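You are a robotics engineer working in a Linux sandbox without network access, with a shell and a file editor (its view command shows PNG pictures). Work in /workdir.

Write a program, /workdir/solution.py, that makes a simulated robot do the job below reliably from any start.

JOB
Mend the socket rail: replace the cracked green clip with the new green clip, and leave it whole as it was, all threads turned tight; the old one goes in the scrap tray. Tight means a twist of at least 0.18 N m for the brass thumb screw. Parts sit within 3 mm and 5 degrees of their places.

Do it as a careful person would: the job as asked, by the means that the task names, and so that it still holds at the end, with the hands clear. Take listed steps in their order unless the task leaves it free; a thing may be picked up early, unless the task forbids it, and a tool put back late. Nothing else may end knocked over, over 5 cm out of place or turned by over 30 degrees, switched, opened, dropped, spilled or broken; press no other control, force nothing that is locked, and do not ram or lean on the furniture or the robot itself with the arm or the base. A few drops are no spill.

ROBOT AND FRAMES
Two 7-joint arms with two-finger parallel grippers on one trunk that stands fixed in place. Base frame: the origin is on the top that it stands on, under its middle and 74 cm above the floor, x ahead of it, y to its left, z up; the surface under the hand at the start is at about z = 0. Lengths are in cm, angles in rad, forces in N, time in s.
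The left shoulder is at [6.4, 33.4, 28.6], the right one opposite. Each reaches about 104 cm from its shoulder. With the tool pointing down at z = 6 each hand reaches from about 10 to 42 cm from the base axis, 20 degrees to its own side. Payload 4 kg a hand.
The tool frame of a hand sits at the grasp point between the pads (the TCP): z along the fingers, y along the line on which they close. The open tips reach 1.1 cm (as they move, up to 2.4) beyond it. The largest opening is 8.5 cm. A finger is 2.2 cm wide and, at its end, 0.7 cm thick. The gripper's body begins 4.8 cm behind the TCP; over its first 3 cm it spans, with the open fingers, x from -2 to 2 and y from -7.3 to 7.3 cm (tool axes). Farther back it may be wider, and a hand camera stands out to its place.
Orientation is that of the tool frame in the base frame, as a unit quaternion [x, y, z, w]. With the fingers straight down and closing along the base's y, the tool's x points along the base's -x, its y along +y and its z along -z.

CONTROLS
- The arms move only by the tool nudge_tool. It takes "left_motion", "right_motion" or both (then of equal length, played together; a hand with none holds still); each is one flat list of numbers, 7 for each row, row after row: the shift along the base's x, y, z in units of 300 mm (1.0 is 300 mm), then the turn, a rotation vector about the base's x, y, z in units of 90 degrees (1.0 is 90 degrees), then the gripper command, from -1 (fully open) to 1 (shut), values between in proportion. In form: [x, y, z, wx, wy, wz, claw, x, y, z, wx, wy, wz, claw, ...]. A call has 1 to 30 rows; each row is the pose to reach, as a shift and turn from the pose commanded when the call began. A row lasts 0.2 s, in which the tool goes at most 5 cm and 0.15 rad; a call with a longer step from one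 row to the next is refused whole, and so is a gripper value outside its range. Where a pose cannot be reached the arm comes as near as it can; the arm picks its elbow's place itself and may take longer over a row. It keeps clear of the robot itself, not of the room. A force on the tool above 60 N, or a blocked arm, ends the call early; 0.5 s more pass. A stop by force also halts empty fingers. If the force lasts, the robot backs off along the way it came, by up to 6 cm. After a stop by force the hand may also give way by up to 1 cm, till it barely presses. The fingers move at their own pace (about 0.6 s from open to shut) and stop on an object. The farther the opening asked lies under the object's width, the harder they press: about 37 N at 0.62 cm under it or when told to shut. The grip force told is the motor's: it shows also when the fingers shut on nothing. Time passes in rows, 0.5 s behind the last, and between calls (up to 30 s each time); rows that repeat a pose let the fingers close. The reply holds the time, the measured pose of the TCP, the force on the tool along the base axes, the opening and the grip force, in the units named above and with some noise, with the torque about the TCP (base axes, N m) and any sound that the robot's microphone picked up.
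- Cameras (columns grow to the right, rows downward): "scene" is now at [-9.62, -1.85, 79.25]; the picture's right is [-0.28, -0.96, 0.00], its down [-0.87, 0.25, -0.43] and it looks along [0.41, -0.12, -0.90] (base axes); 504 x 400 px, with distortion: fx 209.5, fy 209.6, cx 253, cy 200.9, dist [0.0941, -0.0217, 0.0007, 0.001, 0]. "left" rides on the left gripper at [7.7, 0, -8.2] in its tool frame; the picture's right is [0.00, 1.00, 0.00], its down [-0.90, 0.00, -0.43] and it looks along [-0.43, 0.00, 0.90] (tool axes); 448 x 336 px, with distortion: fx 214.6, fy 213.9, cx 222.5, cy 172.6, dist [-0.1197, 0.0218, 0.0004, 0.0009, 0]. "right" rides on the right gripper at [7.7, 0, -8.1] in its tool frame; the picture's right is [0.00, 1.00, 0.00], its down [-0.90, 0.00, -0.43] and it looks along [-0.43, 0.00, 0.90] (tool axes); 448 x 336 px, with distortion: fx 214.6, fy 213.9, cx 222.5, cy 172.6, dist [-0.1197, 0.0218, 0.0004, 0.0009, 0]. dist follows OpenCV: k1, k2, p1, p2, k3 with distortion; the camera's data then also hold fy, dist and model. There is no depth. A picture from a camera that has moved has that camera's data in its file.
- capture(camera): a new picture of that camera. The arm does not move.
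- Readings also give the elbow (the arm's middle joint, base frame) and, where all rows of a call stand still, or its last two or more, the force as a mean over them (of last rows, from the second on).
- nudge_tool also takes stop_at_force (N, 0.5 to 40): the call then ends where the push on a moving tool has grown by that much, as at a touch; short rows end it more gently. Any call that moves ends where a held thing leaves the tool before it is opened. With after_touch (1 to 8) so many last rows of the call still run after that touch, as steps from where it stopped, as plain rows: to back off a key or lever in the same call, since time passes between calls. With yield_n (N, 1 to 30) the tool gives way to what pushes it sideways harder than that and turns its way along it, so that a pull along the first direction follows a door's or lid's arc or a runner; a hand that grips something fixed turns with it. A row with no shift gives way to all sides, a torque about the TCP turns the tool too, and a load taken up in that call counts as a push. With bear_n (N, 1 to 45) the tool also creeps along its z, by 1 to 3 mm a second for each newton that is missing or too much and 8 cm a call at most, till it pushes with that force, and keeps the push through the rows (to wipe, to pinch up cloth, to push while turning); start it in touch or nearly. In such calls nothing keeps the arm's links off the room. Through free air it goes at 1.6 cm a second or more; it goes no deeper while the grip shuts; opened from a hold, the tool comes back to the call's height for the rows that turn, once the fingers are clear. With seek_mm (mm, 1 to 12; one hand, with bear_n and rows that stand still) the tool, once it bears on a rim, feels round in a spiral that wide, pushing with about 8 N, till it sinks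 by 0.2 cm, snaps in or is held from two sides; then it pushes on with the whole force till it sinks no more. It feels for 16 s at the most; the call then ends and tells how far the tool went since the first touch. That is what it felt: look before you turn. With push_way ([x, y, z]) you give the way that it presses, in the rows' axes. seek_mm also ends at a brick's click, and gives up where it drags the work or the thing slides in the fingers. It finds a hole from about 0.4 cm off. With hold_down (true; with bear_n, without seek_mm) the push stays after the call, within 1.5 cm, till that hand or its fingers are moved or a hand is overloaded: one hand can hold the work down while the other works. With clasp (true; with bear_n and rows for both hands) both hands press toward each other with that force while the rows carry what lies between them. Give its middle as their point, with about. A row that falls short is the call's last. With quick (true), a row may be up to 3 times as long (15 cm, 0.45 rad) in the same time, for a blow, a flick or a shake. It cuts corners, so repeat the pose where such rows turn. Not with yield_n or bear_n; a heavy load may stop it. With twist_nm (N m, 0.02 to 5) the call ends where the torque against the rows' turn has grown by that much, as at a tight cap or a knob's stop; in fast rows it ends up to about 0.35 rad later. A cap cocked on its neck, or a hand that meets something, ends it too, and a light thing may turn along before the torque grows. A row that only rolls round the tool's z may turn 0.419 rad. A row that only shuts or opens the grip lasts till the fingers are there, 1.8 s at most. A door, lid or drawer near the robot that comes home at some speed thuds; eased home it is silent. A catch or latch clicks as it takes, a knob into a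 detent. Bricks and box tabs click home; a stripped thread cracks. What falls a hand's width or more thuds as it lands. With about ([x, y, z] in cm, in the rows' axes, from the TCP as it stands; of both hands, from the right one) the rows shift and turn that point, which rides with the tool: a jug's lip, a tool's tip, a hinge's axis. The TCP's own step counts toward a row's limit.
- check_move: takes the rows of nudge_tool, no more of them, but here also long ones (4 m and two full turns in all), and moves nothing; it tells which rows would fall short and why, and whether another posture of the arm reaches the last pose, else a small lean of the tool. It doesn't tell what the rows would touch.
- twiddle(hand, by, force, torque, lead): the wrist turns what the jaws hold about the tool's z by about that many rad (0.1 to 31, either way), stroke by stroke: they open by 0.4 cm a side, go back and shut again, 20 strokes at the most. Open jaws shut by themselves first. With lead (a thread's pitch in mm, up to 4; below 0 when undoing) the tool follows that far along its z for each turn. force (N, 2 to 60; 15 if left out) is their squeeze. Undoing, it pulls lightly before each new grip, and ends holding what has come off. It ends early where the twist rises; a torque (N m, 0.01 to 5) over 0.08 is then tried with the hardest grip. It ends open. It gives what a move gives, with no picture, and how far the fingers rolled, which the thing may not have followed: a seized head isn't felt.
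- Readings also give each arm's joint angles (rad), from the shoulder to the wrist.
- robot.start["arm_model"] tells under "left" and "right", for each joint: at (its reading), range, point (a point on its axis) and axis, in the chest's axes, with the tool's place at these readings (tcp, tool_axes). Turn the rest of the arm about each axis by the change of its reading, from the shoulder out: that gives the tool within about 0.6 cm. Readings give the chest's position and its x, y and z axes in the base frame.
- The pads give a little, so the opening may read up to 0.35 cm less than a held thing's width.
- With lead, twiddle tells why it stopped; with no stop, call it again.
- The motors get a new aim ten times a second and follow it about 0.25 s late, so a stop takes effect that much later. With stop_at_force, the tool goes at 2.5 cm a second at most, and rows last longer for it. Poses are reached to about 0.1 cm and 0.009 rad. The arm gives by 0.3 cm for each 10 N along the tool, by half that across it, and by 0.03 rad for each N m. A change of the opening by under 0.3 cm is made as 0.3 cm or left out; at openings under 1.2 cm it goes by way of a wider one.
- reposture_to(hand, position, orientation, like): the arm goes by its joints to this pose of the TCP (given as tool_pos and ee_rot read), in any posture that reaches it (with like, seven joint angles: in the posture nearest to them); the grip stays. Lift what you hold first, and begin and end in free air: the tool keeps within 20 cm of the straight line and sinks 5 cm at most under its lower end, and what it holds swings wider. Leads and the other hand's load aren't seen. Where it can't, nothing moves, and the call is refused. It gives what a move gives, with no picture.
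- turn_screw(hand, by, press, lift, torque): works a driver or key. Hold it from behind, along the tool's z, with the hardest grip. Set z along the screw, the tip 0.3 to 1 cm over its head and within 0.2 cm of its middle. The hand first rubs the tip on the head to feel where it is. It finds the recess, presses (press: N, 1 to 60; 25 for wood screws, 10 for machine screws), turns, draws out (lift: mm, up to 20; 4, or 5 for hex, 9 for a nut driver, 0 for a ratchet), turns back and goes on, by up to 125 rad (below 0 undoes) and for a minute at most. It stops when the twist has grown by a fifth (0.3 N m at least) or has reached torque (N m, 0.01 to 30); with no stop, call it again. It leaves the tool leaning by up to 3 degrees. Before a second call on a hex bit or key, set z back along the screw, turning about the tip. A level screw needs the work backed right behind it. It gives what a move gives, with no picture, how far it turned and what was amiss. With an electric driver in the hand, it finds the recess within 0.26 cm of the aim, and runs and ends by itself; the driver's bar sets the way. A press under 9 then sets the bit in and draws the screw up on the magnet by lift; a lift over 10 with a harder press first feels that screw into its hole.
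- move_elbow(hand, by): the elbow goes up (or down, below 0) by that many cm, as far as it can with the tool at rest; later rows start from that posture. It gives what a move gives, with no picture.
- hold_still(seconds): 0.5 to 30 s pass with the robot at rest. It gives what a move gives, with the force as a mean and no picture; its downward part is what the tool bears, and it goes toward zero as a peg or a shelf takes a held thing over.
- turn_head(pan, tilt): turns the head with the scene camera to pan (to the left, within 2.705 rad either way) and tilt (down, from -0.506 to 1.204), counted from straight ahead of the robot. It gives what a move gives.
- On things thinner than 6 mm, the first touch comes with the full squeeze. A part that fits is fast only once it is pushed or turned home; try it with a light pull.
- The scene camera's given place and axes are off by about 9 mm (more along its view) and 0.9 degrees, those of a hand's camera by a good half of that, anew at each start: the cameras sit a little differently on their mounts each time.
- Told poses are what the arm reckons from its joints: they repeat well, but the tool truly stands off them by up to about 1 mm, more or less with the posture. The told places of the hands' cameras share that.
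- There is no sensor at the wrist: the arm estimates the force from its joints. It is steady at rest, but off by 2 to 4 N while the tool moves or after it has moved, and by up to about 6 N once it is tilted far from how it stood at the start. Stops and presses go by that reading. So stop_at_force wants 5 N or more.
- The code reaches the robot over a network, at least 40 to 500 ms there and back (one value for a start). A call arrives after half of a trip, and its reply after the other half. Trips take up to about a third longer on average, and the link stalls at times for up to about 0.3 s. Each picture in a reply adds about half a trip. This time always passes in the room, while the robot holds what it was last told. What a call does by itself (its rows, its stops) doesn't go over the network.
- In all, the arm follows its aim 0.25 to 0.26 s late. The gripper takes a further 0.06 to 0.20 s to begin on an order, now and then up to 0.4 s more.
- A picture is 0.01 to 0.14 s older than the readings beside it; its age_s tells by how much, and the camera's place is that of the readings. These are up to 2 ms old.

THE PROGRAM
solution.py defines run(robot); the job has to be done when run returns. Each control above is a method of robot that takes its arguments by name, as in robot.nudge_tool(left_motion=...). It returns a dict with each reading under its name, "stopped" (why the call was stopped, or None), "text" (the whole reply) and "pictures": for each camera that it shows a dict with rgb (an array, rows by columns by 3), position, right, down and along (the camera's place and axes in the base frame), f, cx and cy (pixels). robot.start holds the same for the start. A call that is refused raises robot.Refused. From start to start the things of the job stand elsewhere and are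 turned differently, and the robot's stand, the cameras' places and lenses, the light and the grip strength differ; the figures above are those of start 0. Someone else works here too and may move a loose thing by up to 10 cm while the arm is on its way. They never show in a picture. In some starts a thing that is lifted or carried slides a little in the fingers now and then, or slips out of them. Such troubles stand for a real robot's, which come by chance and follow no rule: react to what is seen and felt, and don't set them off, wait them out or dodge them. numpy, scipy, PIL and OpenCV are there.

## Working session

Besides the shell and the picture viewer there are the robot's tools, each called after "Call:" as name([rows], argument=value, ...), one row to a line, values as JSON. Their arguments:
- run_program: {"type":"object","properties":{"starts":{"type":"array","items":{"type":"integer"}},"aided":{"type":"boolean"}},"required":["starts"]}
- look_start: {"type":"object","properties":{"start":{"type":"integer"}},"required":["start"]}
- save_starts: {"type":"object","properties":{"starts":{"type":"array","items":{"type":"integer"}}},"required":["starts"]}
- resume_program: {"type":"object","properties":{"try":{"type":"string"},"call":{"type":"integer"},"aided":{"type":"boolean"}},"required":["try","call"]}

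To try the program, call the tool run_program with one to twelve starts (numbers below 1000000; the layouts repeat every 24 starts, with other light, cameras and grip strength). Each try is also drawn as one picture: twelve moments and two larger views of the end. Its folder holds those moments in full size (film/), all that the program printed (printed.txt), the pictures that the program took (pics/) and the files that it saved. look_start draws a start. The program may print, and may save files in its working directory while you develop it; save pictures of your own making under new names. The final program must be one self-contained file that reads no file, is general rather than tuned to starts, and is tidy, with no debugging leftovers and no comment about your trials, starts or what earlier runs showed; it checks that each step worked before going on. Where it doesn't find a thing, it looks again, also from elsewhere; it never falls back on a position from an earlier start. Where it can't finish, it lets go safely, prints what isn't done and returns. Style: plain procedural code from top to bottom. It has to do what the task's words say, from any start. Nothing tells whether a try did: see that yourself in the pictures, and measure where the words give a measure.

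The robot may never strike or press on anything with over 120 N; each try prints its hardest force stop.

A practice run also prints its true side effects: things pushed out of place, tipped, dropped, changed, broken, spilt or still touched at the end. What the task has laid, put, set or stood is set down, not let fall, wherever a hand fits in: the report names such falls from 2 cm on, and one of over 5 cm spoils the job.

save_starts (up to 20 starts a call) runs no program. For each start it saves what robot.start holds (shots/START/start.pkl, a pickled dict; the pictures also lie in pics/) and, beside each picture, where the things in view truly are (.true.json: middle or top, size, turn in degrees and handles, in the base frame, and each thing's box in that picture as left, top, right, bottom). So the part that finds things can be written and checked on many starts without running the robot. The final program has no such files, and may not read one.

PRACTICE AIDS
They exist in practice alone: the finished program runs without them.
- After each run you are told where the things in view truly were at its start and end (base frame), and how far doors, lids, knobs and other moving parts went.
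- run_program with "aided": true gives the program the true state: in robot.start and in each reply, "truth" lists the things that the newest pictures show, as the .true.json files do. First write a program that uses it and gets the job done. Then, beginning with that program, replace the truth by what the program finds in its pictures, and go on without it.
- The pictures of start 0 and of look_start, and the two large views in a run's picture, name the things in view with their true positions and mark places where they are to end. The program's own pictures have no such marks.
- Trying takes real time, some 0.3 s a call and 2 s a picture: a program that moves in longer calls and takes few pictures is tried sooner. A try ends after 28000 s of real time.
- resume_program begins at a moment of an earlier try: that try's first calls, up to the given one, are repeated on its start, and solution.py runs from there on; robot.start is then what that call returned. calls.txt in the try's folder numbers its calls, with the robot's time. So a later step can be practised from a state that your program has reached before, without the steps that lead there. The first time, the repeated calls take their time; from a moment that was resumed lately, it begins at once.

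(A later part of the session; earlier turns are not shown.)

Call:
run_program(starts=[524,525,526,527,528,529,530,531,532,533,534,535])

```text
start 524: the program ran to its end; ended at 900 s after 290 calls; force stops 0; side effects: none; picture: runs/048_start524/film.png
truly, at the start (base frame, cm): socket rail board middle [23.4, -31.9, 1.9], turned -41.0 degrees; red clip middle [11.3, -21.3, 3.6], turned -41.0 degrees; red-banded socket middle [11.3, -21.3, 5.6], turned -41.0 degrees; white clip middle [14.1, -23.8, 3.6], turned -41.0 degrees; white-banded socket middle [14.1, -23.8, 5.6], turned -41.0 degrees; yellow clip middle [17.0, -26.3, 3.6], turned -41.0 degrees; yellow-banded socket middle [17.0, -26.3, 5.6], turned -41.0 degrees; green clip middle [-5.1, -23.0, 1.4], turned -24.0 degrees; green-banded socket middle [19.9, -28.8, 5.6], turned -41.0 degrees; orange clip middle [22.7, -31.3, 3.6], turned -41.0 degrees; orange-banded socket middle [22.7, -31.3, 5.6], turned -41.0 degrees; blue clip middle [25.6, -33.8, 3.6], turned -41.0 degrees; blue-banded socket middle [25.6, -33.8, 5.6], turned -41.0 degrees; end stop middle [28.9, -36.8, 3.0], turned -41.0 degrees; brass thumb screw middle [29.8, -37.5, 3.8], turned -41.0 degrees; cracked green clip middle [19.9, -28.8, 3.6], turned -41.0 degrees
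truly, at the end (base frame, cm): socket rail board middle [23.2, -31.9, 1.9], turned -41.0 degrees; red clip middle [11.2, -21.2, 3.6], turned -42.0 degrees; red-banded socket middle [11.2, -21.2, 5.6], turned -41.0 degrees; white clip middle [14.1, -23.7, 3.6], turned -41.0 degrees; white-banded socket middle [14.1, -23.7, 5.6], turned -42.0 degrees; yellow clip middle [16.9, -26.2, 3.6], turned -41.0 degrees; yellow-banded socket middle [17.0, -26.2, 5.6], turned -41.0 degrees; green clip middle [19.8, -28.8, 3.6], turned -41.0 degrees; green-banded socket middle [19.8, -28.8, 5.6], turned -42.0 degrees; orange clip middle [22.6, -31.3, 3.6], turned -41.0 degrees; orange-banded socket middle [22.7, -31.2, 5.6], turned -42.0 degrees; blue-banded socket middle [25.5, -33.7, 5.6], turned -41.0 degrees; end stop middle [28.7, -36.8, 3.0], turned -42.0 degrees; brass thumb screw middle [29.6, -37.5, 3.8], turned 109.0 degrees; cracked green clip middle [48.7, -55.0, 1.8], turned -45.0 degrees; scrap tray top [48.4, -54.8, 0.4], turned -45.0 degrees
The socket rail is mended.

start 525: the program ran to its end; ended at 830 s after 285 calls; force stops 0; side effects: none; picture: runs/048_start525/film.png
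truly, at the start (base frame, cm): socket rail board middle [24.5, -27.1, 1.9], turned -32.0 degrees; red clip middle [10.9, -18.6, 3.6], turned -32.0 degrees; red-banded socket middle [10.9, -18.6, 5.6], turned -32.0 degrees; white clip middle [14.1, -20.6, 3.6], turned -32.0 degrees; white-banded socket middle [14.1, -20.6, 5.6], turned -32.0 degrees; yellow clip middle [17.3, -22.6, 3.6], turned -32.0 degrees; yellow-banded socket middle [17.3, -22.6, 5.6], turned -32.0 degrees; green clip middle [3.4, -9.3, 1.4], turned -35.0 degrees; green-banded socket middle [20.6, -24.6, 5.6], turned -32.0 degrees; orange clip middle [23.8, -26.6, 3.6], turned -32.0 degrees; orange-banded socket middle [23.8, -26.6, 5.6], turned -32.0 degrees; blue clip middle [27.1, -28.6, 3.6], turned -32.0 degrees; blue-banded socket middle [27.1, -28.6, 5.6], turned -32.0 degrees; end stop middle [30.8, -31.0, 3.0], turned -32.0 degrees; brass thumb screw middle [31.8, -31.6, 3.8], turned -32.0 degrees; cracked green clip middle [20.6, -24.6, 3.6], turned -32.0 degrees
truly, at the end (base frame, cm): socket rail board middle [24.5, -27.1, 1.9], turned -32.0 degrees; red clip middle [10.9, -18.6, 3.6], turned -32.0 degrees; red-banded socket middle [10.9, -18.6, 5.6], turned -32.0 degrees; white clip middle [14.1, -20.6, 3.6], turned -32.0 degrees; white-banded socket middle [14.1, -20.6, 5.6], turned -32.0 degrees; yellow clip middle [17.3, -22.6, 3.6], turned -32.0 degrees; yellow-banded socket middle [17.3, -22.6, 5.6], turned -32.0 degrees; green clip middle [20.5, -24.7, 3.6], turned -32.0 degrees; green-banded socket middle [20.5, -24.7, 5.6], turned -39.0 degrees; orange clip middle [23.9, -26.7, 3.6], turned -32.0 degrees; orange-banded socket middle [23.8, -26.8, 5.6], turned -32.0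 degrees; blue clip middle [27.1, -28.7, 3.6], turned -32.0 degrees; blue-banded socket middle [27.1, -28.7, 5.6], turned -33.0 degrees; end stop middle [30.9, -31.1, 3.0], turned -33.0 degrees; brass thumb screw middle [31.7, -31.6, 3.8], turned 102.0 degrees; cracked green clip middle [48.7, -55.1, 1.8], turned -45.0 degrees
The socket rail is mended.

start 526: the program ran to its end; ended at 919 s after 285 calls; force stops 0; side effects: none; picture: runs/048_start526/film.png
truly, at the start (base frame, cm): socket rail board middle [29.4, -27.5, 1.9], turned -18.0 degrees; red clip middle [14.1, -22.4, 3.6], turned -18.0 degrees; red-banded socket middle [14.1, -22.4, 5.6], turned -18.0 degrees; white clip middle [17.8, -23.6, 3.6], turned -18.0 degrees; white-banded socket middle [17.8, -23.6, 5.6], turned -18.0 degrees; yellow clip middle [21.4, -24.8, 3.6], turned -18.0 degrees; yellow-banded socket middle [21.4, -24.8, 5.6], turned -18.0 degrees; green clip middle [1.1, -25.1, 1.4], turned -32.0 degrees; green-banded socket middle [25.0, -26.0, 5.6], turned -18.0 degrees; orange clip middle [28.6, -27.2, 3.6], turned -18.0 degrees; orange-banded socket middle [28.6, -27.2, 5.6], turned -18.0 degrees; blue clip middle [32.2, -28.4, 3.6], turned -18.0 degrees; blue-banded socket middle [32.2, -28.4, 5.6], turned -18.0 degrees; end stop middle [36.5, -29.8, 3.0], turned -18.0 degrees; brass thumb screw middle [37.5, -30.1, 3.8], turned -18.0 degrees; cracked green clip middle [25.0, -26.0, 3.6], turned -18.0 degrees
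truly, at the end (base frame, cm): socket rail board middle [29.3, -27.6, 1.9], turned -19.0 degrees; red clip middle [14.1, -22.4, 3.6], turned -19.0 degrees; red-banded socket middle [14.1, -22.4, 5.6], turned -19.0 degrees; white clip middle [17.7, -23.6, 3.6], turned -19.0 degrees; white-banded socket middle [17.7, -23.7, 5.6], turned -19.0 degrees; yellow clip middle [21.3, -24.9, 3.6], turned -19.0 degrees; yellow-banded socket middle [21.3, -24.9, 5.6], turned -19.0 degrees; green clip middle [24.9, -26.1, 3.6], turned -19.0 degrees; green-banded socket middle [24.9, -26.1, 5.6], turned -17.0 degrees; orange clip middle [28.5, -27.3, 3.6], turned -19.0 degrees; orange-banded socket middle [28.5, -27.3, 5.6], turned -19.0 degrees; blue-banded socket middle [32.2, -28.6, 5.6], turned -19.0 degrees; end stop middle [36.4, -30.0, 3.0], turned -19.0 degrees; brass thumb screw middle [37.4, -30.4, 3.8], turned 165.0 degrees; cracked green clip middle [48.6, -55.1, 1.8], turned -45.0 degrees; scrap tray top [48.4, -54.8, 0.4], turned -45.0 degrees
The socket rail is mended.

start 527: the program ran to its end; ended at 863 s after 274 calls; force stops 0; side effects: none; picture: runs/048_start527/film.png
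truly, at the start (base frame, cm): socket rail board middle [31.8, -24.2, 1.9], turned -53.0 degrees; red clip middle [22.1, -11.4, 3.6], turned -53.0 degrees; red-banded socket middle [22.1, -11.4, 5.6], turned -53.0 degrees; white clip middle [24.4, -14.5, 3.6], turned -53.0 degrees; white-banded socket middle [24.4, -14.5, 5.6], turned -53.0 degrees; yellow clip middle [26.7, -17.5, 3.6], turned -53.0 degrees; yellow-banded socket middle [26.7, -17.5, 5.6], turned -53.0 degrees; green clip middle [-3.2, -28.0, 1.4], turned -19.0 degrees; green-banded socket middle [29.0, -20.5, 5.6], turned -53.0 degrees; orange clip middle [31.3, -23.6, 3.6], turned -53.0 degrees; orange-banded socket middle [31.3, -23.6, 5.6], turned -53.0 degrees; blue clip middle [33.6, -26.6, 3.6], turned -53.0 degrees; blue-banded socket middle [33.6, -26.6, 5.6], turned -53.0 degrees; end stop middle [36.3, -30.1, 3.0], turned -53.0 degrees; brass thumb screw middle [37.0, -31.0, 3.8], turned -53.0 degrees; cracked green clip middle [29.0, -20.5, 3.6], turned -53.0 degrees
truly, at the end (base frame, cm): socket rail board middle [31.7, -24.2, 1.9], turned -54.0 degrees; red clip middle [22.1, -11.3, 3.6], turned -54.0 degrees; red-banded socket middle [22.1, -11.3, 5.6], turned -54.0 degrees; white clip middle [24.4, -14.4, 3.6], turned -54.0 degrees; white-banded socket middle [24.3, -14.4, 5.6], turned -54.0 degrees; yellow clip middle [26.6, -17.4, 3.6], turned -54.0 degrees; yellow-banded socket middle [26.6, -17.4, 5.6], turned -54.0 degrees; green clip middle [28.9, -20.5, 3.6], turned -54.0 degrees; green-banded socket middle [28.9, -20.4, 5.6], turned -55.0 degrees; orange clip middle [31.1, -23.5, 3.6], turned -54.0 degrees; orange-banded socket middle [31.2, -23.5, 5.6], turned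 -54.0 degrees; blue clip middle [33.4, -26.6, 3.6], turned -54.0 degrees; blue-banded socket middle [33.4, -26.6, 5.6], turned -54.0 degrees; end stop middle [36.0, -30.2, 3.0], turned -55.0 degrees; brass thumb screw middle [36.7, -31.1, 3.8], turned 81.0 degrees; cracked green clip middle [48.7, -55.1, 1.8], turned -45.0 degrees
The socket rail is mended.

start 528: the program ran to its end; ended at 874 s after 254 calls; force stops 0; side effects: none; picture: runs/048_start528/film.png
truly, at the start (base frame, cm): socket rail board middle [19.7, -17.6, 1.9], turned -72.0 degrees; red clip middle [14.6, -2.3, 3.6], turned -72.0 degrees; red-banded socket middle [14.6, -2.3, 5.6], turned -72.0 degrees; white clip middle [15.8, -5.9, 3.6], turned -72.0 degrees; white-banded socket middle [15.8, -5.9, 5.6], turned -72.0 degrees; yellow clip middle [17.0, -9.5, 3.6], turned -72.0 degrees; yellow-banded socket middle [17.0, -9.5, 5.6], turned -72.0 degrees; green clip middle [-3.0, -17.8, 1.4], turned -61.0 degrees; green-banded socket middle [18.2, -13.2, 5.6], turned -72.0 degrees; orange clip middle [19.4, -16.8, 3.6], turned -72.0 degrees; orange-banded socket middle [19.4, -16.8, 5.6], turned -72.0 degrees; blue clip middle [20.6, -20.4, 3.6], turned -72.0 degrees; blue-banded socket middle [20.6, -20.4, 5.6], turned -72.0 degrees; end stop middle [22.0, -24.6, 3.0], turned -72.0 degrees; brass thumb screw middle [22.3, -25.7, 3.8], turned -72.0 degrees; cracked green clip middle [18.2, -13.2, 3.6], turned -72.0 degrees
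truly, at the end (base frame, cm): socket rail board middle [19.6, -17.6, 1.9], turned -72.0 degrees; red clip middle [14.6, -2.3, 3.6], turned -72.0 degrees; red-banded socket middle [14.6, -2.3, 5.6], turned -72.0 degrees; white clip middle [15.8, -5.9, 3.6], turned -72.0 degrees; white-banded socket middle [15.8, -5.9, 5.6], turned -72.0 degrees; yellow clip middle [17.0, -9.5, 3.6], turned -72.0 degrees; yellow-banded socket middle [17.0, -9.5, 5.6], turned -72.0 degrees; green clip middle [18.1, -13.2, 3.6], turned -72.0 degrees; green-banded socket middle [18.0, -13.2, 5.6], turned -74.0 degrees; orange clip middle [19.4, -16.8, 3.6], turned -72.0 degrees; orange-banded socket middle [19.4, -16.8, 5.6], turned -72.0 degrees; blue clip middle [20.5, -20.4, 3.6], turned -72.0 degrees; blue-banded socket middle [20.5, -20.4, 5.6], turned -72.0 degrees; end stop middle [21.9, -24.7, 3.0], turned -72.0 degrees; brass thumb screw middle [22.3, -25.7, 3.8], turned 50.0 degrees; cracked green clip middle [41.4, -47.8, 1.8], turned -75.0 degrees
The socket rail is mended.

start 529: the program ran to its end; ended at 894 s after 323 calls; force stops 0; side effects: none; picture: runs/048_start529/film.png
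truly, at the start (base frame, cm): socket rail board middle [33.3, -25.6, 1.9], turned -52.0 degrees; red clip middle [23.4, -12.9, 3.6], turned -52.0 degrees; red-banded socket middle [23.4, -12.9, 5.6], turned -52.0 degrees; white clip middle [25.7, -15.9, 3.6], turned -52.0 degrees; white-banded socket middle [25.7, -15.9, 5.6], turned -52.0 degrees; yellow clip middle [28.1, -18.9, 3.6], turned -52.0 degrees; yellow-banded socket middle [28.1, -18.9, 5.6], turned -52.0 degrees; green clip middle [2.4, -15.3, 1.4], turned -12.0 degrees; green-banded socket middle [30.4, -21.9, 5.6], turned -52.0 degrees; orange clip middle [32.8, -24.9, 3.6], turned -52.0 degrees; orange-banded socket middle [32.8, -24.9, 5.6], turned -52.0 degrees; blue clip middle [35.2, -27.9, 3.6], turned -52.0 degrees; blue-banded socket middle [35.2, -27.9, 5.6], turned -52.0 degrees; end stop middle [37.9, -31.4, 3.0], turned -52.0 degrees; brass thumb screw middle [38.6, -32.2, 3.8], turned -52.0 degrees; cracked green clip middle [30.4, -21.9, 3.6], turned -52.0 degrees
truly, at the end (base frame, cm): socket rail board middle [33.2, -25.6, 1.9], turned -52.0 degrees; red clip middle [23.3, -12.9, 3.6], turned -52.0 degrees; red-banded socket middle [23.3, -12.9, 5.6], turned -52.0 degrees; white clip middle [25.7, -15.9, 3.6], turned -52.0 degrees; white-banded socket middle [25.7, -15.9, 5.6], turned -52.0 degrees; yellow clip middle [28.0, -18.9, 3.6], turned -52.0 degrees; yellow-banded socket middle [28.0, -18.9, 5.6], turned -52.0 degrees; green clip middle [30.3, -21.9, 3.6], turned -52.0 degrees; green-banded socket middle [30.4, -21.8, 5.6], turned -56.0 degrees; orange clip middle [32.7, -24.8, 3.6], turned -52.0 degrees; orange-banded socket middle [32.7, -24.9, 5.6], turned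 -53.0 degrees; blue clip middle [35.1, -27.8, 3.6], turned -52.0 degrees; blue-banded socket middle [35.1, -27.9, 5.6], turned -52.0 degrees; end stop middle [37.8, -31.4, 3.0], turned -52.0 degrees; brass thumb screw middle [38.5, -32.3, 3.8], turned 69.0 degrees; cracked green clip middle [48.6, -55.0, 1.8], turned -45.0 degrees
The socket rail is mended.

start 530: the program ran to its end; ended at 804 s after 260 calls; force stops 0; side effects: none; picture: runs/048_start530/film.png
truly, at the start (base frame, cm): socket rail board middle [32.1, -28.4, 1.9], turned -43.0 degrees; red clip middle [20.3, -17.5, 3.6], turned -43.0 degrees; red-banded socket middle [20.3, -17.5, 5.6], turned -43.0 degrees; white clip middle [23.1, -20.0, 3.6], turned -43.0 degrees; white-banded socket middle [23.1, -20.0, 5.6], turned -43.0 degrees; yellow clip middle [25.9, -22.6, 3.6], turned -43.0 degrees; yellow-banded socket middle [25.9, -22.6, 5.6], turned -43.0 degrees; green clip middle [6.7, -13.7, 1.4], turned -65.0 degrees; green-banded socket middle [28.7, -25.2, 5.6], turned -43.0 degrees; orange clip middle [31.5, -27.8, 3.6], turned -43.0 degrees; orange-banded socket middle [31.5, -27.8, 5.6], turned -43.0 degrees; blue clip middle [34.3, -30.4, 3.6], turned -43.0 degrees; blue-banded socket middle [34.3, -30.4, 5.6], turned -43.0 degrees; end stop middle [37.5, -33.4, 3.0], turned -43.0 degrees; brass thumb screw middle [38.3, -34.2, 3.8], turned -43.0 degrees; cracked green clip middle [28.7, -25.2, 3.6], turned -43.0 degrees
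truly, at the end (base frame, cm): socket rail board middle [32.0, -28.3, 1.9], turned -43.0 degrees; red clip middle [20.2, -17.4, 3.6], turned -43.0 degrees; red-banded socket middle [20.2, -17.5, 5.6], turned -43.0 degrees; white clip middle [23.0, -20.0, 3.6], turned -43.0 degrees; white-banded socket middle [23.0, -20.0, 5.6], turned -43.0 degrees; yellow clip middle [25.8, -22.6, 3.6], turned -43.0 degrees; yellow-banded socket middle [25.8, -22.6, 5.6], turned -43.0 degrees; green clip middle [28.6, -25.2, 3.6], turned -43.0 degrees; green-banded socket middle [28.6, -25.2, 5.6], turned -43.0 degrees; orange clip middle [31.5, -27.7, 3.6], turned -43.0 degrees; orange-banded socket middle [31.5, -27.7, 5.6], turned -44.0 degrees; blue-banded socket middle [34.2, -30.4, 5.6], turned -43.0 degrees; end stop middle [37.5, -33.4, 3.0], turned -43.0 degrees; brass thumb screw middle [38.3, -34.0, 3.8], turned 80.0 degrees; cracked green clip middle [48.7, -54.9, 1.8], turned -45.0 degrees; scrap tray top [48.4, -54.8, 0.4], turned -45.0 degrees
The socket rail is mended.

start 531: the program ran to its end; ended at 786 s after 247 calls; force stops 0; side effects: none; picture: runs/048_start531/film.png
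truly, at the start (base frame, cm): socket rail board middle [44.6, 30.9, 1.9], turned -117.0 degrees; red clip middle [51.9, 45.3, 3.6], turned -117.0 degrees; red-banded socket middle [51.9, 45.3, 5.6], turned -117.0 degrees; white clip middle [50.2, 41.9, 3.6], turned -117.0 degrees; white-banded socket middle [50.2, 41.9, 5.6], turned -117.0 degrees; yellow clip middle [48.4, 38.5, 3.6], turned -117.0 degrees; yellow-banded socket middle [48.4, 38.5, 5.6], turned -117.0 degrees; green clip middle [45.9, 56.2, 1.4], turned -147.0 degrees; green-banded socket middle [46.7, 35.1, 5.6], turned -117.0 degrees; orange clip middle [45.0, 31.7, 3.6], turned -117.0 degrees; orange-banded socket middle [45.0, 31.7, 5.6], turned -117.0 degrees; blue clip middle [43.3, 28.3, 3.6], turned -117.0 degrees; blue-banded socket middle [43.3, 28.3, 5.6], turned -117.0 degrees; end stop middle [41.2, 24.3, 3.0], turned -117.0 degrees; brass thumb screw middle [40.7, 23.3, 3.8], turned -117.0 degrees; cracked green clip middle [46.7, 35.1, 3.6], turned -117.0 degrees
truly, at the end (base frame, cm): socket rail board middle [44.6, 30.8, 1.9], turned -117.0 degrees; red clip middle [51.9, 45.2, 3.6], turned -117.0 degrees; red-banded socket middle [51.9, 45.2, 5.6], turned -117.0 degrees; white clip middle [50.1, 41.8, 3.6], turned -117.0 degrees; white-banded socket middle [50.1, 41.8, 5.6], turned -117.0 degrees; yellow clip middle [48.4, 38.4, 3.6], turned -117.0 degrees; yellow-banded socket middle [48.4, 38.4, 5.6], turned -117.0 degrees; green clip middle [46.7, 35.0, 3.6], turned -117.0 degrees; green-banded socket middle [46.6, 35.1, 5.6], turned -117.0 degrees; orange clip middle [45.0, 31.6, 3.6], turned -117.0 degrees; orange-banded socket middle [45.0, 31.6, 5.6], turned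 -117.0 degrees; blue clip middle [43.3, 28.2, 3.6], turned -117.0 degrees; blue-banded socket middle [43.3, 28.2, 5.6], turned -117.0 degrees; end stop middle [41.2, 24.1, 3.0], turned -116.0 degrees; brass thumb screw middle [40.7, 23.2, 3.8], turned -25.0 degrees; cracked green clip middle [16.7, 19.1, 1.8], turned -127.0 degrees
The socket rail is mended.

start 532: the program ran to its end; ended at 862 s after 279 calls; force stops 0; side effects: none; picture: runs/048_start532/film.png
truly, at the start (base frame, cm): socket rail board middle [17.7, -19.3, 1.9], turned -44.0 degrees; red clip middle [6.2, -8.1, 3.6], turned -44.0 degrees; red-banded socket middle [6.2, -8.1, 5.6], turned -44.0 degrees; white clip middle [8.9, -10.7, 3.6], turned -44.0 degrees; white-banded socket middle [8.9, -10.7, 5.6], turned -44.0 degrees; yellow clip middle [11.6, -13.4, 3.6], turned -44.0 degrees; yellow-banded socket middle [11.6, -13.4, 5.6], turned -44.0 degrees; green clip middle [-2.1, -19.3, 1.4], turned 4.0 degrees; green-banded socket middle [14.4, -16.1, 5.6], turned -44.0 degrees; orange clip middle [17.1, -18.7, 3.6], turned -44.0 degrees; orange-banded socket middle [17.1, -18.7, 5.6], turned -44.0 degrees; blue clip middle [19.8, -21.4, 3.6], turned -44.0 degrees; blue-banded socket middle [19.8, -21.4, 5.6], turned -44.0 degrees; end stop middle [23.0, -24.5, 3.0], turned -44.0 degrees; brass thumb screw middle [23.8, -25.3, 3.8], turned -44.0 degrees; cracked green clip middle [14.4, -16.1, 3.6], turned -44.0 degrees
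truly, at the end (base frame, cm): socket rail board middle [17.6, -19.4, 1.9], turned -45.0 degrees; red clip middle [6.2, -8.1, 3.6], turned -45.0 degrees; red-banded socket middle [6.1, -8.1, 5.6], turned -45.0 degrees; white clip middle [8.9, -10.8, 3.6], turned -45.0 degrees; white-banded socket middle [8.9, -10.8, 5.6], turned -45.0 degrees; yellow clip middle [11.6, -13.4, 3.6], turned -45.0 degrees; yellow-banded socket middle [11.6, -13.4, 5.6], turned -45.0 degrees; green clip middle [14.3, -16.1, 3.6], turned -45.0 degrees; green-banded socket middle [14.3, -16.1, 5.6], turned -45.0 degrees; orange clip middle [17.0, -18.8, 3.6], turned -45.0 degrees; orange-banded socket middle [17.0, -18.8, 5.6], turned -45.0 degrees; blue clip middle [19.8, -21.5, 3.6], turned -45.0 degrees; blue-banded socket middle [19.8, -21.4, 5.6], turned -45.0 degrees; end stop middle [23.0, -24.6, 3.0], turned -43.0 degrees; brass thumb screw middle [23.7, -25.4, 3.8], turned 70.0 degrees; cracked green clip middle [48.4, -54.9, 1.8], turned 15.0 degrees
The socket rail is mended.

start 533: the program ran to its end; ended at 919 s after 279 calls; force stops 0; side effects: none; picture: runs/048_start533/film.png
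truly, at the start (base frame, cm): socket rail board middle [26.4, 25.2, 1.9], turned -102.0 degrees; red clip middle [29.7, 41.0, 3.6], turned -102.0 degrees; red-banded socket middle [29.7, 41.0, 5.6], turned -102.0 degrees; white clip middle [28.9, 37.3, 3.6], turned -102.0 degrees; white-banded socket middle [28.9, 37.3, 5.6], turned -102.0 degrees; yellow clip middle [28.1, 33.5, 3.6], turned -102.0 degrees; yellow-banded socket middle [28.1, 33.5, 5.6], turned -102.0 degrees; green clip middle [4.7, 51.5, 1.4], turned -81.0 degrees; green-banded socket middle [27.4, 29.8, 5.6], turned -102.0 degrees; orange clip middle [26.6, 26.1, 3.6], turned -102.0 degrees; orange-banded socket middle [26.6, 26.1, 5.6], turned -102.0 degrees; blue clip middle [25.8, 22.3, 3.6], turned -102.0 degrees; blue-banded socket middle [25.8, 22.3, 5.6], turned -102.0 degrees; end stop middle [24.9, 18.0, 3.0], turned -102.0 degrees; brass thumb screw middle [24.7, 16.9, 3.8], turned -102.0 degrees; cracked green clip middle [27.4, 29.8, 3.6], turned -102.0 degrees
truly, at the end (base frame, cm): socket rail board middle [26.4, 25.2, 1.9], turned -102.0 degrees; red clip middle [29.7, 40.9, 3.6], turned -102.0 degrees; red-banded socket middle [29.7, 40.8, 5.6], turned -101.0 degrees; white clip middle [28.9, 37.1, 3.6], turned -102.0 degrees; white-banded socket middle [28.9, 37.1, 5.6], turned -101.0 degrees; yellow clip middle [28.1, 33.4, 3.6], turned -102.0 degrees; yellow-banded socket middle [28.2, 33.4, 5.6], turned -100.0 degrees; green clip middle [27.4, 29.7, 3.6], turned -102.0 degrees; green-banded socket middle [27.5, 29.7, 5.6], turned -96.0 degrees; orange clip middle [26.6, 26.0, 3.6], turned -102.0 degrees; orange-banded socket middle [26.7, 26.0, 5.6], turned -102.0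 degrees; blue clip middle [25.8, 22.2, 3.6], turned -102.0 degrees; blue-banded socket middle [25.9, 22.3, 5.6], turned -103.0 degrees; end stop middle [24.8, 17.9, 3.0], turned -103.0 degrees; brass thumb screw middle [24.7, 16.8, 3.8], turned 17.0 degrees; cracked green clip middle [15.2, -12.8, 1.8], turned -30.0 degrees
The socket rail is mended.

start 534: the program ran to its end; ended at 847 s after 283 calls; force stops 0; side effects: none; picture: runs/048_start534/film.png
truly, at the start (base frame, cm): socket rail board middle [27.9, -26.7, 1.9], turned -46.0 degrees; red clip middle [16.7, -15.1, 3.6], turned -46.0 degrees; red-banded socket middle [16.7, -15.1, 5.6], turned -46.0 degrees; white clip middle [19.4, -17.8, 3.6], turned -46.0 degrees; white-banded socket middle [19.4, -17.8, 5.6], turned -46.0 degrees; yellow clip middle [22.0, -20.6, 3.6], turned -46.0 degrees; yellow-banded socket middle [22.0, -20.6, 5.6], turned -46.0 degrees; green clip middle [7.1, -12.9, 1.4], turned -8.0 degrees; green-banded socket middle [24.7, -23.3, 5.6], turned -46.0 degrees; orange clip middle [27.3, -26.1, 3.6], turned -46.0 degrees; orange-banded socket middle [27.3, -26.1, 5.6], turned -46.0 degrees; blue clip middle [30.0, -28.8, 3.6], turned -46.0 degrees; blue-banded socket middle [30.0, -28.8, 5.6], turned -46.0 degrees; end stop middle [33.0, -32.0, 3.0], turned -46.0 degrees; brass thumb screw middle [33.8, -32.8, 3.8], turned -46.0 degrees; cracked green clip middle [24.7, -23.3, 3.6], turned -46.0 degrees
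truly, at the end (base frame, cm): socket rail board middle [27.8, -26.8, 1.9], turned -46.0 degrees; red clip middle [16.7, -15.1, 3.6], turned -47.0 degrees; red-banded socket middle [16.7, -15.1, 5.6], turned -47.0 degrees; white clip middle [19.3, -17.9, 3.6], turned -47.0 degrees; white-banded socket middle [19.3, -17.9, 5.6], turned -47.0 degrees; yellow clip middle [21.9, -20.6, 3.6], turned -47.0 degrees; yellow-banded socket middle [21.9, -20.6, 5.6], turned -47.0 degrees; green clip middle [24.5, -23.4, 3.6], turned -47.0 degrees; green-banded socket middle [24.5, -23.4, 5.6], turned -47.0 degrees; orange clip middle [27.1, -26.2, 3.6], turned -46.0 degrees; orange-banded socket middle [27.2, -26.1, 5.6], turned -46.0 degrees; blue clip middle [29.8, -28.9, 3.6], turned -46.0 degrees; blue-banded socket middle [29.8, -28.9, 5.6], turned -46.0 degrees; end stop middle [33.0, -32.1, 3.0], turned -46.0 degrees; brass thumb screw middle [33.6, -32.9, 3.8], turned 81.0 degrees; cracked green clip middle [48.6, -55.0, 1.8], turned -45.0 degrees
The socket rail is mended.

start 535: the program ran to its end; ended at 789 s after 264 calls; force stops 0; side effects: none; picture: runs/048_start535/film.png
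truly, at the start (base frame, cm): socket rail board middle [35.0, -24.6, 1.9], turned -16.0 degrees; red clip middle [19.5, -20.1, 3.6], turned -16.0 degrees; red-banded socket middle [19.5, -20.1, 5.6], turned -16.0 degrees; white clip middle [23.2, -21.2, 3.6], turned -16.0 degrees; white-banded socket middle [23.2, -21.2, 5.6], turned -16.0 degrees; yellow clip middle [26.8, -22.2, 3.6], turned -16.0 degrees; yellow-banded socket middle [26.8, -22.2, 5.6], turned -16.0 degrees; green clip middle [-5.1, -19.1, 1.4], turned -28.0 degrees; green-banded socket middle [30.5, -23.3, 5.6], turned -16.0 degrees; orange clip middle [34.1, -24.4, 3.6], turned -16.0 degrees; orange-banded socket middle [34.1, -24.4, 5.6], turned -16.0 degrees; blue clip middle [37.8, -25.4, 3.6], turned -16.0 degrees; blue-banded socket middle [37.8, -25.4, 5.6], turned -16.0 degrees; end stop middle [42.1, -26.7, 3.0], turned -16.0 degrees; brass thumb screw middle [43.1, -27.0, 3.8], turned -16.0 degrees; cracked green clip middle [30.5, -23.3, 3.6], turned -16.0 degrees
truly, at the end (base frame, cm): socket rail board middle [34.9, -24.4, 1.9], turned -16.0 degrees; red clip middle [19.5, -20.0, 3.6], turned -16.0 degrees; red-banded socket middle [19.5, -20.0, 5.6], turned -16.0 degrees; white clip middle [23.1, -21.1, 3.6], turned -16.0 degrees; white-banded socket middle [23.1, -21.1, 5.6], turned -16.0 degrees; yellow clip middle [26.8, -22.1, 3.6], turned -16.0 degrees; yellow-banded socket middle [26.8, -22.1, 5.6], turned -16.0 degrees; green clip middle [30.4, -23.2, 3.6], turned -16.0 degrees; green-banded socket middle [30.5, -23.2, 5.6], turned -17.0 degrees; orange clip middle [34.1, -24.2, 3.6], turned -16.0 degrees; orange-banded socket middle [34.1, -24.3, 5.6], turned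 -16.0 degrees; blue clip middle [37.8, -25.2, 3.6], turned -15.0 degrees; blue-banded socket middle [37.8, -25.2, 5.6], turned -17.0 degrees; end stop middle [42.1, -26.5, 3.0], turned -17.0 degrees; brass thumb screw middle [43.1, -26.7, 3.8], turned 102.0 degrees; cracked green clip middle [48.7, -55.0, 1.8], turned -45.0 degrees
The socket rail is mended.
```

View /workdir/runs/048_start524/film.png

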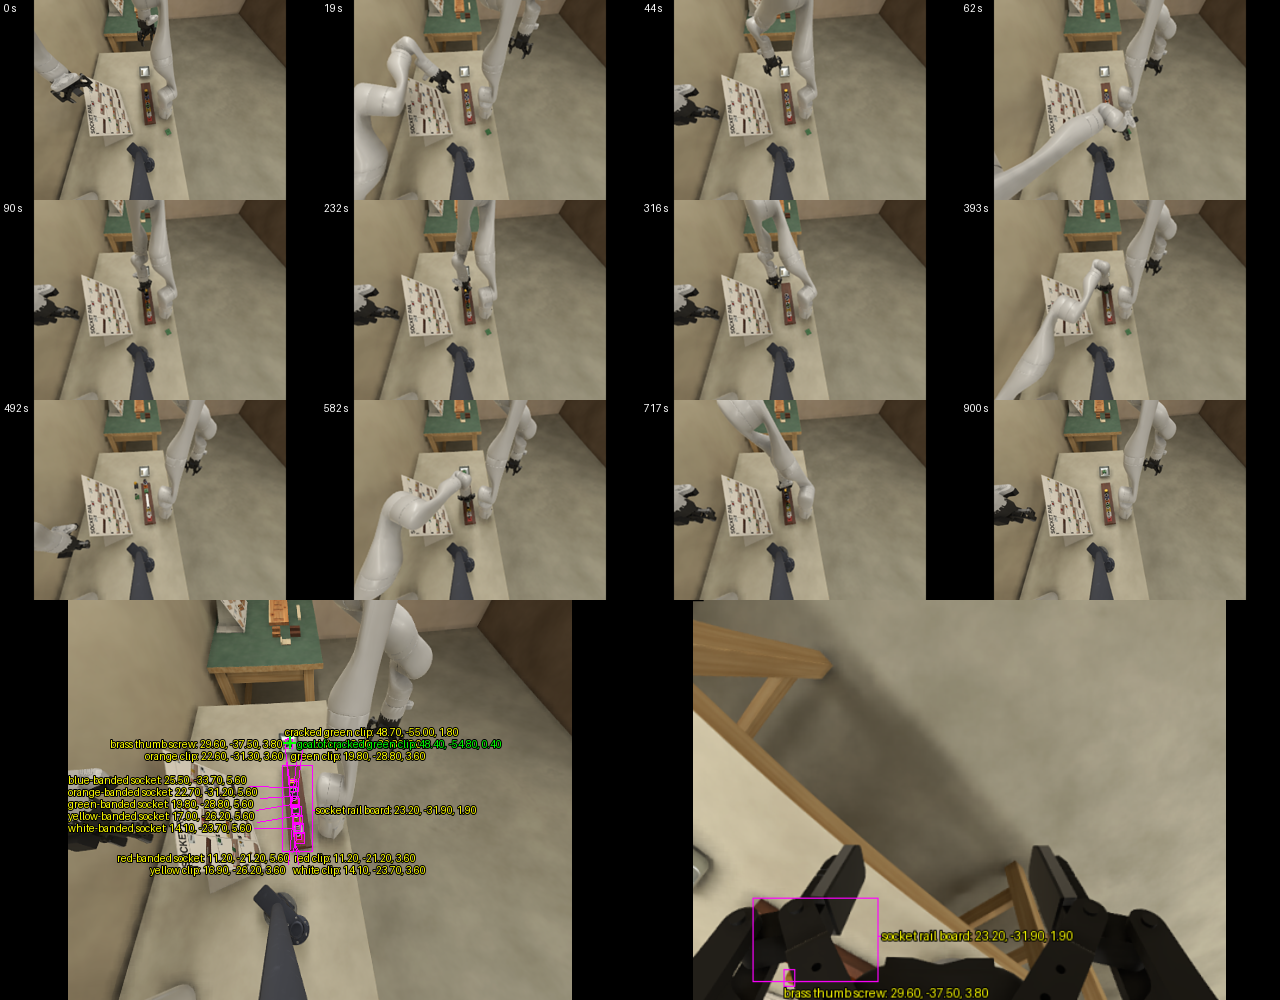

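```bash
cd /workdir && cmp solution.py dev/solution_048.py && echo same
```

```text
same
```

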